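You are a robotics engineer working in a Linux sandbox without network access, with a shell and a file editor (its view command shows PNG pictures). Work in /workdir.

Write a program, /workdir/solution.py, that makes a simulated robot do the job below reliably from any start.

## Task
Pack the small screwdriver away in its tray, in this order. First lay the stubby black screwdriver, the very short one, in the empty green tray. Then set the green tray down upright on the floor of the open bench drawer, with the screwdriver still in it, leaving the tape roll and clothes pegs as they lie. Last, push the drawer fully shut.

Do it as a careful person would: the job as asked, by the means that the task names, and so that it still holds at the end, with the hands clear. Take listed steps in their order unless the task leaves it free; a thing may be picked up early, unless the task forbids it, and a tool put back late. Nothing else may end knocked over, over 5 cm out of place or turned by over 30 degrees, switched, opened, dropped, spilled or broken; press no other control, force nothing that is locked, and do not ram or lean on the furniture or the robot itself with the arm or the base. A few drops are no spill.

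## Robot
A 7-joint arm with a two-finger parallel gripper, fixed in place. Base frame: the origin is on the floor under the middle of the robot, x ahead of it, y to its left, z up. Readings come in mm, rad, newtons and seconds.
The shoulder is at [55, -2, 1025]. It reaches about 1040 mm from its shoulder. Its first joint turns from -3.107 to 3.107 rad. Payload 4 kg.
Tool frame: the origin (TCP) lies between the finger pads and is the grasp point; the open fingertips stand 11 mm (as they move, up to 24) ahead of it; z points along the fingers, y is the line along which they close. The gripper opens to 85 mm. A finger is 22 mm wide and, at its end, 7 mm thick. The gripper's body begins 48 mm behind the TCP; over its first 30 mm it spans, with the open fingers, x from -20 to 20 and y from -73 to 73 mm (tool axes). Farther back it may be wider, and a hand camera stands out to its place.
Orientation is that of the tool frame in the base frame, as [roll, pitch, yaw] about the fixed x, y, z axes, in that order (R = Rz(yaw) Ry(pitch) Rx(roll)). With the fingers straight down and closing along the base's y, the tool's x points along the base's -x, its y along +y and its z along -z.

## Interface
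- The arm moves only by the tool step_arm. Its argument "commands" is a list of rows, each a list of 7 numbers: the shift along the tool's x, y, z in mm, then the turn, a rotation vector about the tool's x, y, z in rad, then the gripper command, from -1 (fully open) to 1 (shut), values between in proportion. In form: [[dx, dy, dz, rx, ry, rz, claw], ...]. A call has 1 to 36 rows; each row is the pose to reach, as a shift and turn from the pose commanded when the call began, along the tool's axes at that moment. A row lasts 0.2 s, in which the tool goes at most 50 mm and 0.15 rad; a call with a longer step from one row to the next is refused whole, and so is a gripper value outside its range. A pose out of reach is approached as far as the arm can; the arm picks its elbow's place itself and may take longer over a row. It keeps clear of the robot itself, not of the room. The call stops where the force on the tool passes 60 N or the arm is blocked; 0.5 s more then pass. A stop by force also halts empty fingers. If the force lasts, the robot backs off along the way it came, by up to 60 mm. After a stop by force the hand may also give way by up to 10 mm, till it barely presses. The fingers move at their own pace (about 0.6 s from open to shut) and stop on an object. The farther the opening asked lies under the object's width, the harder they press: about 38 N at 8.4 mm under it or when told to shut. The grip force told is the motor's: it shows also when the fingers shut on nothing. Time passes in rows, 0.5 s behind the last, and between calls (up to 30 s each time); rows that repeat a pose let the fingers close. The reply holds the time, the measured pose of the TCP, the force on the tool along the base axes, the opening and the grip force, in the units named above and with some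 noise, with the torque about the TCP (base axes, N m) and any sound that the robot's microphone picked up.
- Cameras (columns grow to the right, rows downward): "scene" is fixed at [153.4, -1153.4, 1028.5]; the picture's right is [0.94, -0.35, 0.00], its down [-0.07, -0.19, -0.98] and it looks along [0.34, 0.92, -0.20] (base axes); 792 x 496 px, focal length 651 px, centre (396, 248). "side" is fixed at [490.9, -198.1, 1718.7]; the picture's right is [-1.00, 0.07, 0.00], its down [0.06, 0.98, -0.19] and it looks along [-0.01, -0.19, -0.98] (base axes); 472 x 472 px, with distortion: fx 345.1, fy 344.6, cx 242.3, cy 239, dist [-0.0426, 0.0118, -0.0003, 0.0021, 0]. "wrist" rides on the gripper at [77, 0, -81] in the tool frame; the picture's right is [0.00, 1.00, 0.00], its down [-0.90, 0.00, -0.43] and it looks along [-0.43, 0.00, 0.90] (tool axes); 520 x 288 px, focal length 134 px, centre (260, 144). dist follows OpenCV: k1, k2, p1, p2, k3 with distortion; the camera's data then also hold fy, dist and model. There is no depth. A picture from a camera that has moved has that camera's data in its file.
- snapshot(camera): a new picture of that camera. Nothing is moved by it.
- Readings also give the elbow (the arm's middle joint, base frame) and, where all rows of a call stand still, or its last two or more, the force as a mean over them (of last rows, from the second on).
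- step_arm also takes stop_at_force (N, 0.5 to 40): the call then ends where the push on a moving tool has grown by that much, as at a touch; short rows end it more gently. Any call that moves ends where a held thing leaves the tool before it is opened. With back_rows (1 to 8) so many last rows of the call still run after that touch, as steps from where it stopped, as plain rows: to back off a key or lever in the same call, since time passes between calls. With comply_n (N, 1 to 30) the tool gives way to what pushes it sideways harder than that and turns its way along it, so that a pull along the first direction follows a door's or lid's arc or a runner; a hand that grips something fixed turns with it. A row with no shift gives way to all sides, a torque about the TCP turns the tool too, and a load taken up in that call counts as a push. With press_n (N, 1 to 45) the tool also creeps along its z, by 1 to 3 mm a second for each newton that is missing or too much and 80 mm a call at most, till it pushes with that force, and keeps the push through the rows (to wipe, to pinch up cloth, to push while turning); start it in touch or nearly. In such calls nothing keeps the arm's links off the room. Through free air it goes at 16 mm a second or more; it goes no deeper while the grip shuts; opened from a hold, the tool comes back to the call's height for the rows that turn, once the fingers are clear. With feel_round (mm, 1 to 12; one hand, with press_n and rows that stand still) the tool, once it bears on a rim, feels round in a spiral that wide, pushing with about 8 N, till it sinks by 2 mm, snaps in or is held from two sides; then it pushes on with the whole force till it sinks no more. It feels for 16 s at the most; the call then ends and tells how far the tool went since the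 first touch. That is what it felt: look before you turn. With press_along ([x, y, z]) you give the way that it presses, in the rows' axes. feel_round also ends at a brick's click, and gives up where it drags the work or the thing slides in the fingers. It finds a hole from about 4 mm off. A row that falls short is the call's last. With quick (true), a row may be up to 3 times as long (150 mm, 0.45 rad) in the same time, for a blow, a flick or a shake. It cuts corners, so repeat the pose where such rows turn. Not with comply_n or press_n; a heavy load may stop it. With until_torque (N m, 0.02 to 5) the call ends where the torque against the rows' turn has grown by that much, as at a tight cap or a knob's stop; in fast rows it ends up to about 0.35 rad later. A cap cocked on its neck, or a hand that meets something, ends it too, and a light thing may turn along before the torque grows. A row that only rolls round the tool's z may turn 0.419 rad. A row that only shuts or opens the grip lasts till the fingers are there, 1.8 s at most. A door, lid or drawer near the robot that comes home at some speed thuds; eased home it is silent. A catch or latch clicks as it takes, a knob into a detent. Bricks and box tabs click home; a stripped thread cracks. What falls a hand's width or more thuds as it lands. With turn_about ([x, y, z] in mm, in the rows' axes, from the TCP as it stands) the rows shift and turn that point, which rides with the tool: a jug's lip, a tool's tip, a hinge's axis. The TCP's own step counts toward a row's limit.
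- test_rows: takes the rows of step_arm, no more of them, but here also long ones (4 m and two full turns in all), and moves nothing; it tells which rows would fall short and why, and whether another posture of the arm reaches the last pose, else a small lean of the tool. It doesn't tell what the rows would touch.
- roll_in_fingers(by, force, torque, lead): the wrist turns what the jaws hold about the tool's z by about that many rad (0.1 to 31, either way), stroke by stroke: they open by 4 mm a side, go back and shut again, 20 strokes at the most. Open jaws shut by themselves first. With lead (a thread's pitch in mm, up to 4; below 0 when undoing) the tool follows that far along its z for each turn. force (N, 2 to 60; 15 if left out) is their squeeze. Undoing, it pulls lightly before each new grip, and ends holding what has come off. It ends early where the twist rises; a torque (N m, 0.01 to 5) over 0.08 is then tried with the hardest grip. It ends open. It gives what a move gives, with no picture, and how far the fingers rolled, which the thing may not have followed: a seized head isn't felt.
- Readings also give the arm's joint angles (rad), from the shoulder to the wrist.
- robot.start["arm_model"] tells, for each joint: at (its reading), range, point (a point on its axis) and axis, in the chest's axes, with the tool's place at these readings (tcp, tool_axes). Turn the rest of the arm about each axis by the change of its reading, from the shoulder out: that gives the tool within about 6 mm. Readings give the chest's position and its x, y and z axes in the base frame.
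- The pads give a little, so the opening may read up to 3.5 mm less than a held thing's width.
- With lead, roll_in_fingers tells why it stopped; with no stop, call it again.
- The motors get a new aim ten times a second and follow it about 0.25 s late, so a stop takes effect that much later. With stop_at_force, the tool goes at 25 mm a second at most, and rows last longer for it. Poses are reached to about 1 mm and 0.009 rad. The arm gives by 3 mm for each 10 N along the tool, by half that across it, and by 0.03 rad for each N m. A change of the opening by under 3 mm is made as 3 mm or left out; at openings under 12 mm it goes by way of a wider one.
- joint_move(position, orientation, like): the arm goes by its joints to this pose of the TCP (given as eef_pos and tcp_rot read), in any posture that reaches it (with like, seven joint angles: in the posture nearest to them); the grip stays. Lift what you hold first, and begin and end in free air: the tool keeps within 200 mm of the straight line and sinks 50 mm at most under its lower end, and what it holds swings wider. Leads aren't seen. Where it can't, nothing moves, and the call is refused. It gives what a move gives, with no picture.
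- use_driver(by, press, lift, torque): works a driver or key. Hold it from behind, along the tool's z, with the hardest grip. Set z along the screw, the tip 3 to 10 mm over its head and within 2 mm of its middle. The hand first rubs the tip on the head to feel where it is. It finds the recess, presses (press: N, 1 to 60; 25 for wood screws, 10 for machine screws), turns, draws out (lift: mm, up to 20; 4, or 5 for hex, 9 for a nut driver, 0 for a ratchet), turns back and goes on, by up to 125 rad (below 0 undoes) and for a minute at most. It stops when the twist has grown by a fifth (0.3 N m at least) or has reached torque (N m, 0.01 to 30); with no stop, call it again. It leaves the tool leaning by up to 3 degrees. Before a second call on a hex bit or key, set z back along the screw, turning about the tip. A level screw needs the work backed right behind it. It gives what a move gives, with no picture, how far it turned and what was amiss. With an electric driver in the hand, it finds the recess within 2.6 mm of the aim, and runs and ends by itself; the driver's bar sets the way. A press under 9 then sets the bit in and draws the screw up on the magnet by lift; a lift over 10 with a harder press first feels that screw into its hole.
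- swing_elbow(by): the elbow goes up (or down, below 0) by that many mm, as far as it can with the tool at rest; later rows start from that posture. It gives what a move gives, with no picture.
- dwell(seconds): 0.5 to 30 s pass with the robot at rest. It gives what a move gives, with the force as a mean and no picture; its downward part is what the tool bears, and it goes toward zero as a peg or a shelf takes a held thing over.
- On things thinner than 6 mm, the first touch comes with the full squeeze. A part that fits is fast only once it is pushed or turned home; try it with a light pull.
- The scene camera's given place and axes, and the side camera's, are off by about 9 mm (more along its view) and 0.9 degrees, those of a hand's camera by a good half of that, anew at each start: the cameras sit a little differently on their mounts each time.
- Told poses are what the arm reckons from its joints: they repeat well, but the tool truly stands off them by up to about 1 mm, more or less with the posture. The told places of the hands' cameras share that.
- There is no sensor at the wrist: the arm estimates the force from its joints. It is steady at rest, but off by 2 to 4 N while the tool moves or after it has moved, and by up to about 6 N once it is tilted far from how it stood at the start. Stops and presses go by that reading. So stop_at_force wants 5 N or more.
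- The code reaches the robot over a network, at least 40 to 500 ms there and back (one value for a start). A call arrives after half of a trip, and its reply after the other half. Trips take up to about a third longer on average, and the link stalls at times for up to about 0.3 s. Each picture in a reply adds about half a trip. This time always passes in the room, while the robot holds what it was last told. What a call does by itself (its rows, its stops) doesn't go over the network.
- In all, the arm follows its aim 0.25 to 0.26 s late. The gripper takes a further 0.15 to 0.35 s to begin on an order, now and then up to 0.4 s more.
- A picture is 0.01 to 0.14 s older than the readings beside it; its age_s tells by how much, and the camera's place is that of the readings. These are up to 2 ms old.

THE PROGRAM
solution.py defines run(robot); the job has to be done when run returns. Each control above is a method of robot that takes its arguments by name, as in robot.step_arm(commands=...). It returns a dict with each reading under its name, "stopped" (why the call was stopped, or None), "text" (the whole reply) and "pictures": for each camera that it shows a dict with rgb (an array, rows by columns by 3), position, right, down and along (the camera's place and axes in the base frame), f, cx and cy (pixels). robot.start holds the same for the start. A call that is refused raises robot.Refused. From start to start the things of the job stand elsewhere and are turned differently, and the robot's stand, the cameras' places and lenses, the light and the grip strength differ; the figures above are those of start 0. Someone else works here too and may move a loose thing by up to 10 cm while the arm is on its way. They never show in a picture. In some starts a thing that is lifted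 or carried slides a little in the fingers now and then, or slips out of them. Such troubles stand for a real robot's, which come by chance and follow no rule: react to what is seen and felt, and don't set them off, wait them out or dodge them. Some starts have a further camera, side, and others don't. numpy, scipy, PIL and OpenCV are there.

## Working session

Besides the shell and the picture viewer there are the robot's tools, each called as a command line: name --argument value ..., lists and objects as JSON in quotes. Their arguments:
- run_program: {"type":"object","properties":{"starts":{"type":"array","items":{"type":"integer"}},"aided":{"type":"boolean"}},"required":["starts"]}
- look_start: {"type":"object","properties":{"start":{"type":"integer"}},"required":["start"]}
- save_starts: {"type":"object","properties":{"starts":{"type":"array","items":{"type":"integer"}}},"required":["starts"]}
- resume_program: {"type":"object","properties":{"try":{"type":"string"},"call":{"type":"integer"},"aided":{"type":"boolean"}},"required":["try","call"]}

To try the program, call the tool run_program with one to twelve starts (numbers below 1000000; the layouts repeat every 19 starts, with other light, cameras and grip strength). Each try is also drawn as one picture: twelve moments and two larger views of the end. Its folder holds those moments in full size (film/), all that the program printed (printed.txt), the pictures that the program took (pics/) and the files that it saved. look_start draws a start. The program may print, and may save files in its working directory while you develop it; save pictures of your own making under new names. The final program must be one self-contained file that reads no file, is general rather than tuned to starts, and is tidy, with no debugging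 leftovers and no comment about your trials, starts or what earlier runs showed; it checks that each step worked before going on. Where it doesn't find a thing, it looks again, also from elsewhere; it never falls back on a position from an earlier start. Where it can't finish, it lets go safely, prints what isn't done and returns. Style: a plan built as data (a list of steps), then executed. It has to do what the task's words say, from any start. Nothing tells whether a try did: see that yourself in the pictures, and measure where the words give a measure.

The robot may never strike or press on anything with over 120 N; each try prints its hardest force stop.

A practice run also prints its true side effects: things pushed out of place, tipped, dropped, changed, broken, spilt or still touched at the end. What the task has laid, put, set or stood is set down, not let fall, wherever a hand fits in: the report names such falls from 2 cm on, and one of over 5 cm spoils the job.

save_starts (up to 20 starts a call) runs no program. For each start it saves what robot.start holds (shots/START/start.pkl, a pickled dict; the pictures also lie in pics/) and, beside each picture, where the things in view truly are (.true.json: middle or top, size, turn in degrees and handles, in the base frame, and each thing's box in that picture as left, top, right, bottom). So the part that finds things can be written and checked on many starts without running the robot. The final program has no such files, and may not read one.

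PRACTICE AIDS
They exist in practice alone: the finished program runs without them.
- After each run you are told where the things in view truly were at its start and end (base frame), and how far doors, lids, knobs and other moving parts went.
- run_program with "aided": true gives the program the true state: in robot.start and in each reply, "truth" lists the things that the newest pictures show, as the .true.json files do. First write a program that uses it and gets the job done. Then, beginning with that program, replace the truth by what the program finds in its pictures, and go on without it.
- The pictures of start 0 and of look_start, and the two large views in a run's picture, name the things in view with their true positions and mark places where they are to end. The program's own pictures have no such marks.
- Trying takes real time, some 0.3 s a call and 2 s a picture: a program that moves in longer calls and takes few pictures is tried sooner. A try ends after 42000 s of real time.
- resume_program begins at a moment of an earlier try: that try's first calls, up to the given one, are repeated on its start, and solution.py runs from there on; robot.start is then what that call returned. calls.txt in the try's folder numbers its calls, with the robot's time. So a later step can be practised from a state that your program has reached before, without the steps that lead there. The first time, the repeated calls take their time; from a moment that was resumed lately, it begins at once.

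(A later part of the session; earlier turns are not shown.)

```bash
cd /workdir && md5sum solution.py && wc -l solution.py && python3 -m py_compile solution.py && grep -nE "open\(|pickle|imwrite|truth|np\.load|np\.save" solution.py; ls runs | tail -8
```

```text
23e810d3d01f42282cef7bc49920f4c6  solution.py
1338 solution.py
036_start2044
036_start2045
036_start2046
036_start2047
036_start2048
036_start2049
036_start2050
036_start2051
```

```bash
cd /workdir && for s in 2041 2043 2044; do for d in runs/*start$s*; do echo "== $d"; ls $d; cat $d/printed.txt | cut -c1-220 | head -40; done; done
```

```text
== runs/035_start2041
calls.txt
film
film.png
pics
printed.txt
solution.py
Could not lay the screwdriver in the tray: a move ended early (stopped in row 9: the held thing left the tool).
Could not pick up the tray: the green tray has slipped out of the fingers.
Done: the screwdriver is in the tray, the tray is in the drawer and the drawer is shut.
== runs/036_start2043
calls.txt
film
film.png
pics
printed.txt
solution.py
Could not set the tray down in the drawer: a move ended early (stopped in row 1: the held thing left the tool).
Could not pick up the tray: the green tray has slipped out of the fingers.
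Done: the screwdriver is in the tray, the tray is in the drawer and the drawer is shut.
== runs/036_start2044
calls.txt
film
film.png
pics
printed.txt
solution.py
Could not push the drawer shut: the arm fell short of its aim.
Done: the screwdriver is in the tray, the tray is in the drawer and the drawer is shut.
```

View /workdir/runs/036_start2043/film.png

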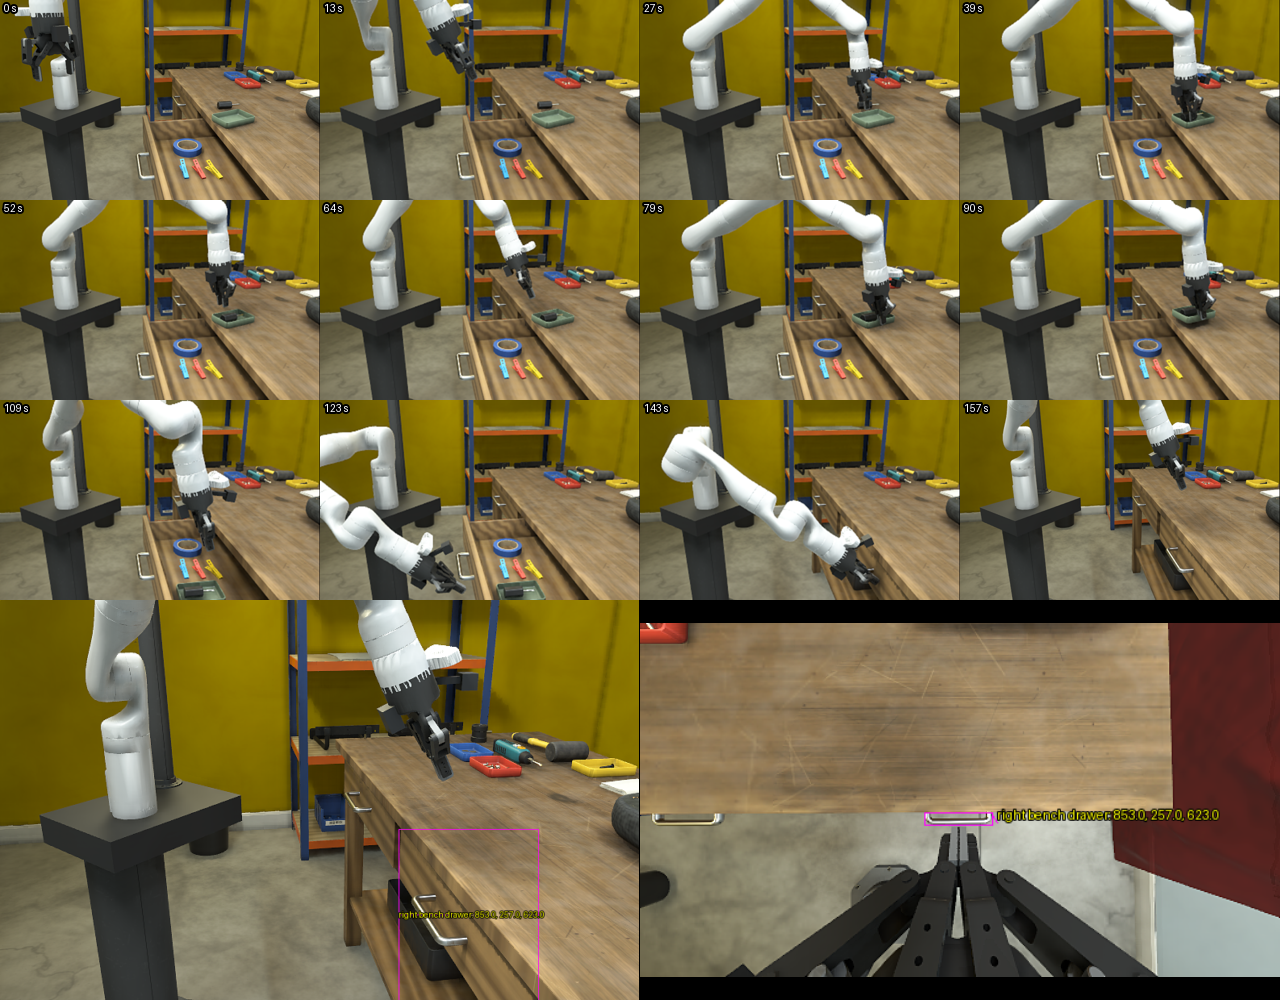

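```bash
cd /workdir && for d in runs/035_* runs/036_*; do echo "$d $(md5sum < $d/solution.py | cut -c1-8) $(wc -l < $d/printed.txt) $(tail -1 $d/printed.txt | cut -c1-40)"; done
```

```text
runs/035_start2033 23e810d3 1 Done: the screwdriver is in the tray, th
runs/035_start2034 23e810d3 1 Done: the screwdriver is in the tray, th
runs/035_start2035 23e810d3 1 Done: the screwdriver is in the tray, th
runs/035_start2036 23e810d3 1 Done: the screwdriver is in the tray, th
runs/035_start2037 23e810d3 1 Done: the screwdriver is in the tray, th
runs/035_start2038 23e810d3 1 Done: the screwdriver is in the tray, th
runs/035_start2039 23e810d3 1 Done: the screwdriver is in the tray, th
runs/035_start2040 23e810d3 1 Done: the screwdriver is in the tray, th
runs/035_start2041 23e810d3 3 Done: the screwdriver is in the tray, th
runs/036_start2042 23e810d3 1 Done: the screwdriver is in the tray, th
runs/036_start2043 23e810d3 3 Done: the screwdriver is in the tray, th
runs/036_start2044 23e810d3 2 Done: the screwdriver is in the tray, th
runs/036_start2045 23e810d3 1 Done: the screwdriver is in the tray, th
runs/036_start2046 23e810d3 1 Done: the screwdriver is in the tray, th
runs/036_start2047 23e810d3 1 Done: the screwdriver is in the tray, th
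runs/036_start2048 23e810d3 1 Done: the screwdriver is in the tray, th
runs/036_start2049 23e810d3 1 Done: the screwdriver is in the tray, th
runs/036_start2050 23e810d3 1 Done: the screwdriver is in the tray, th
runs/036_start2051 23e810d3 1 Done: the screwdriver is in the tray, th
```

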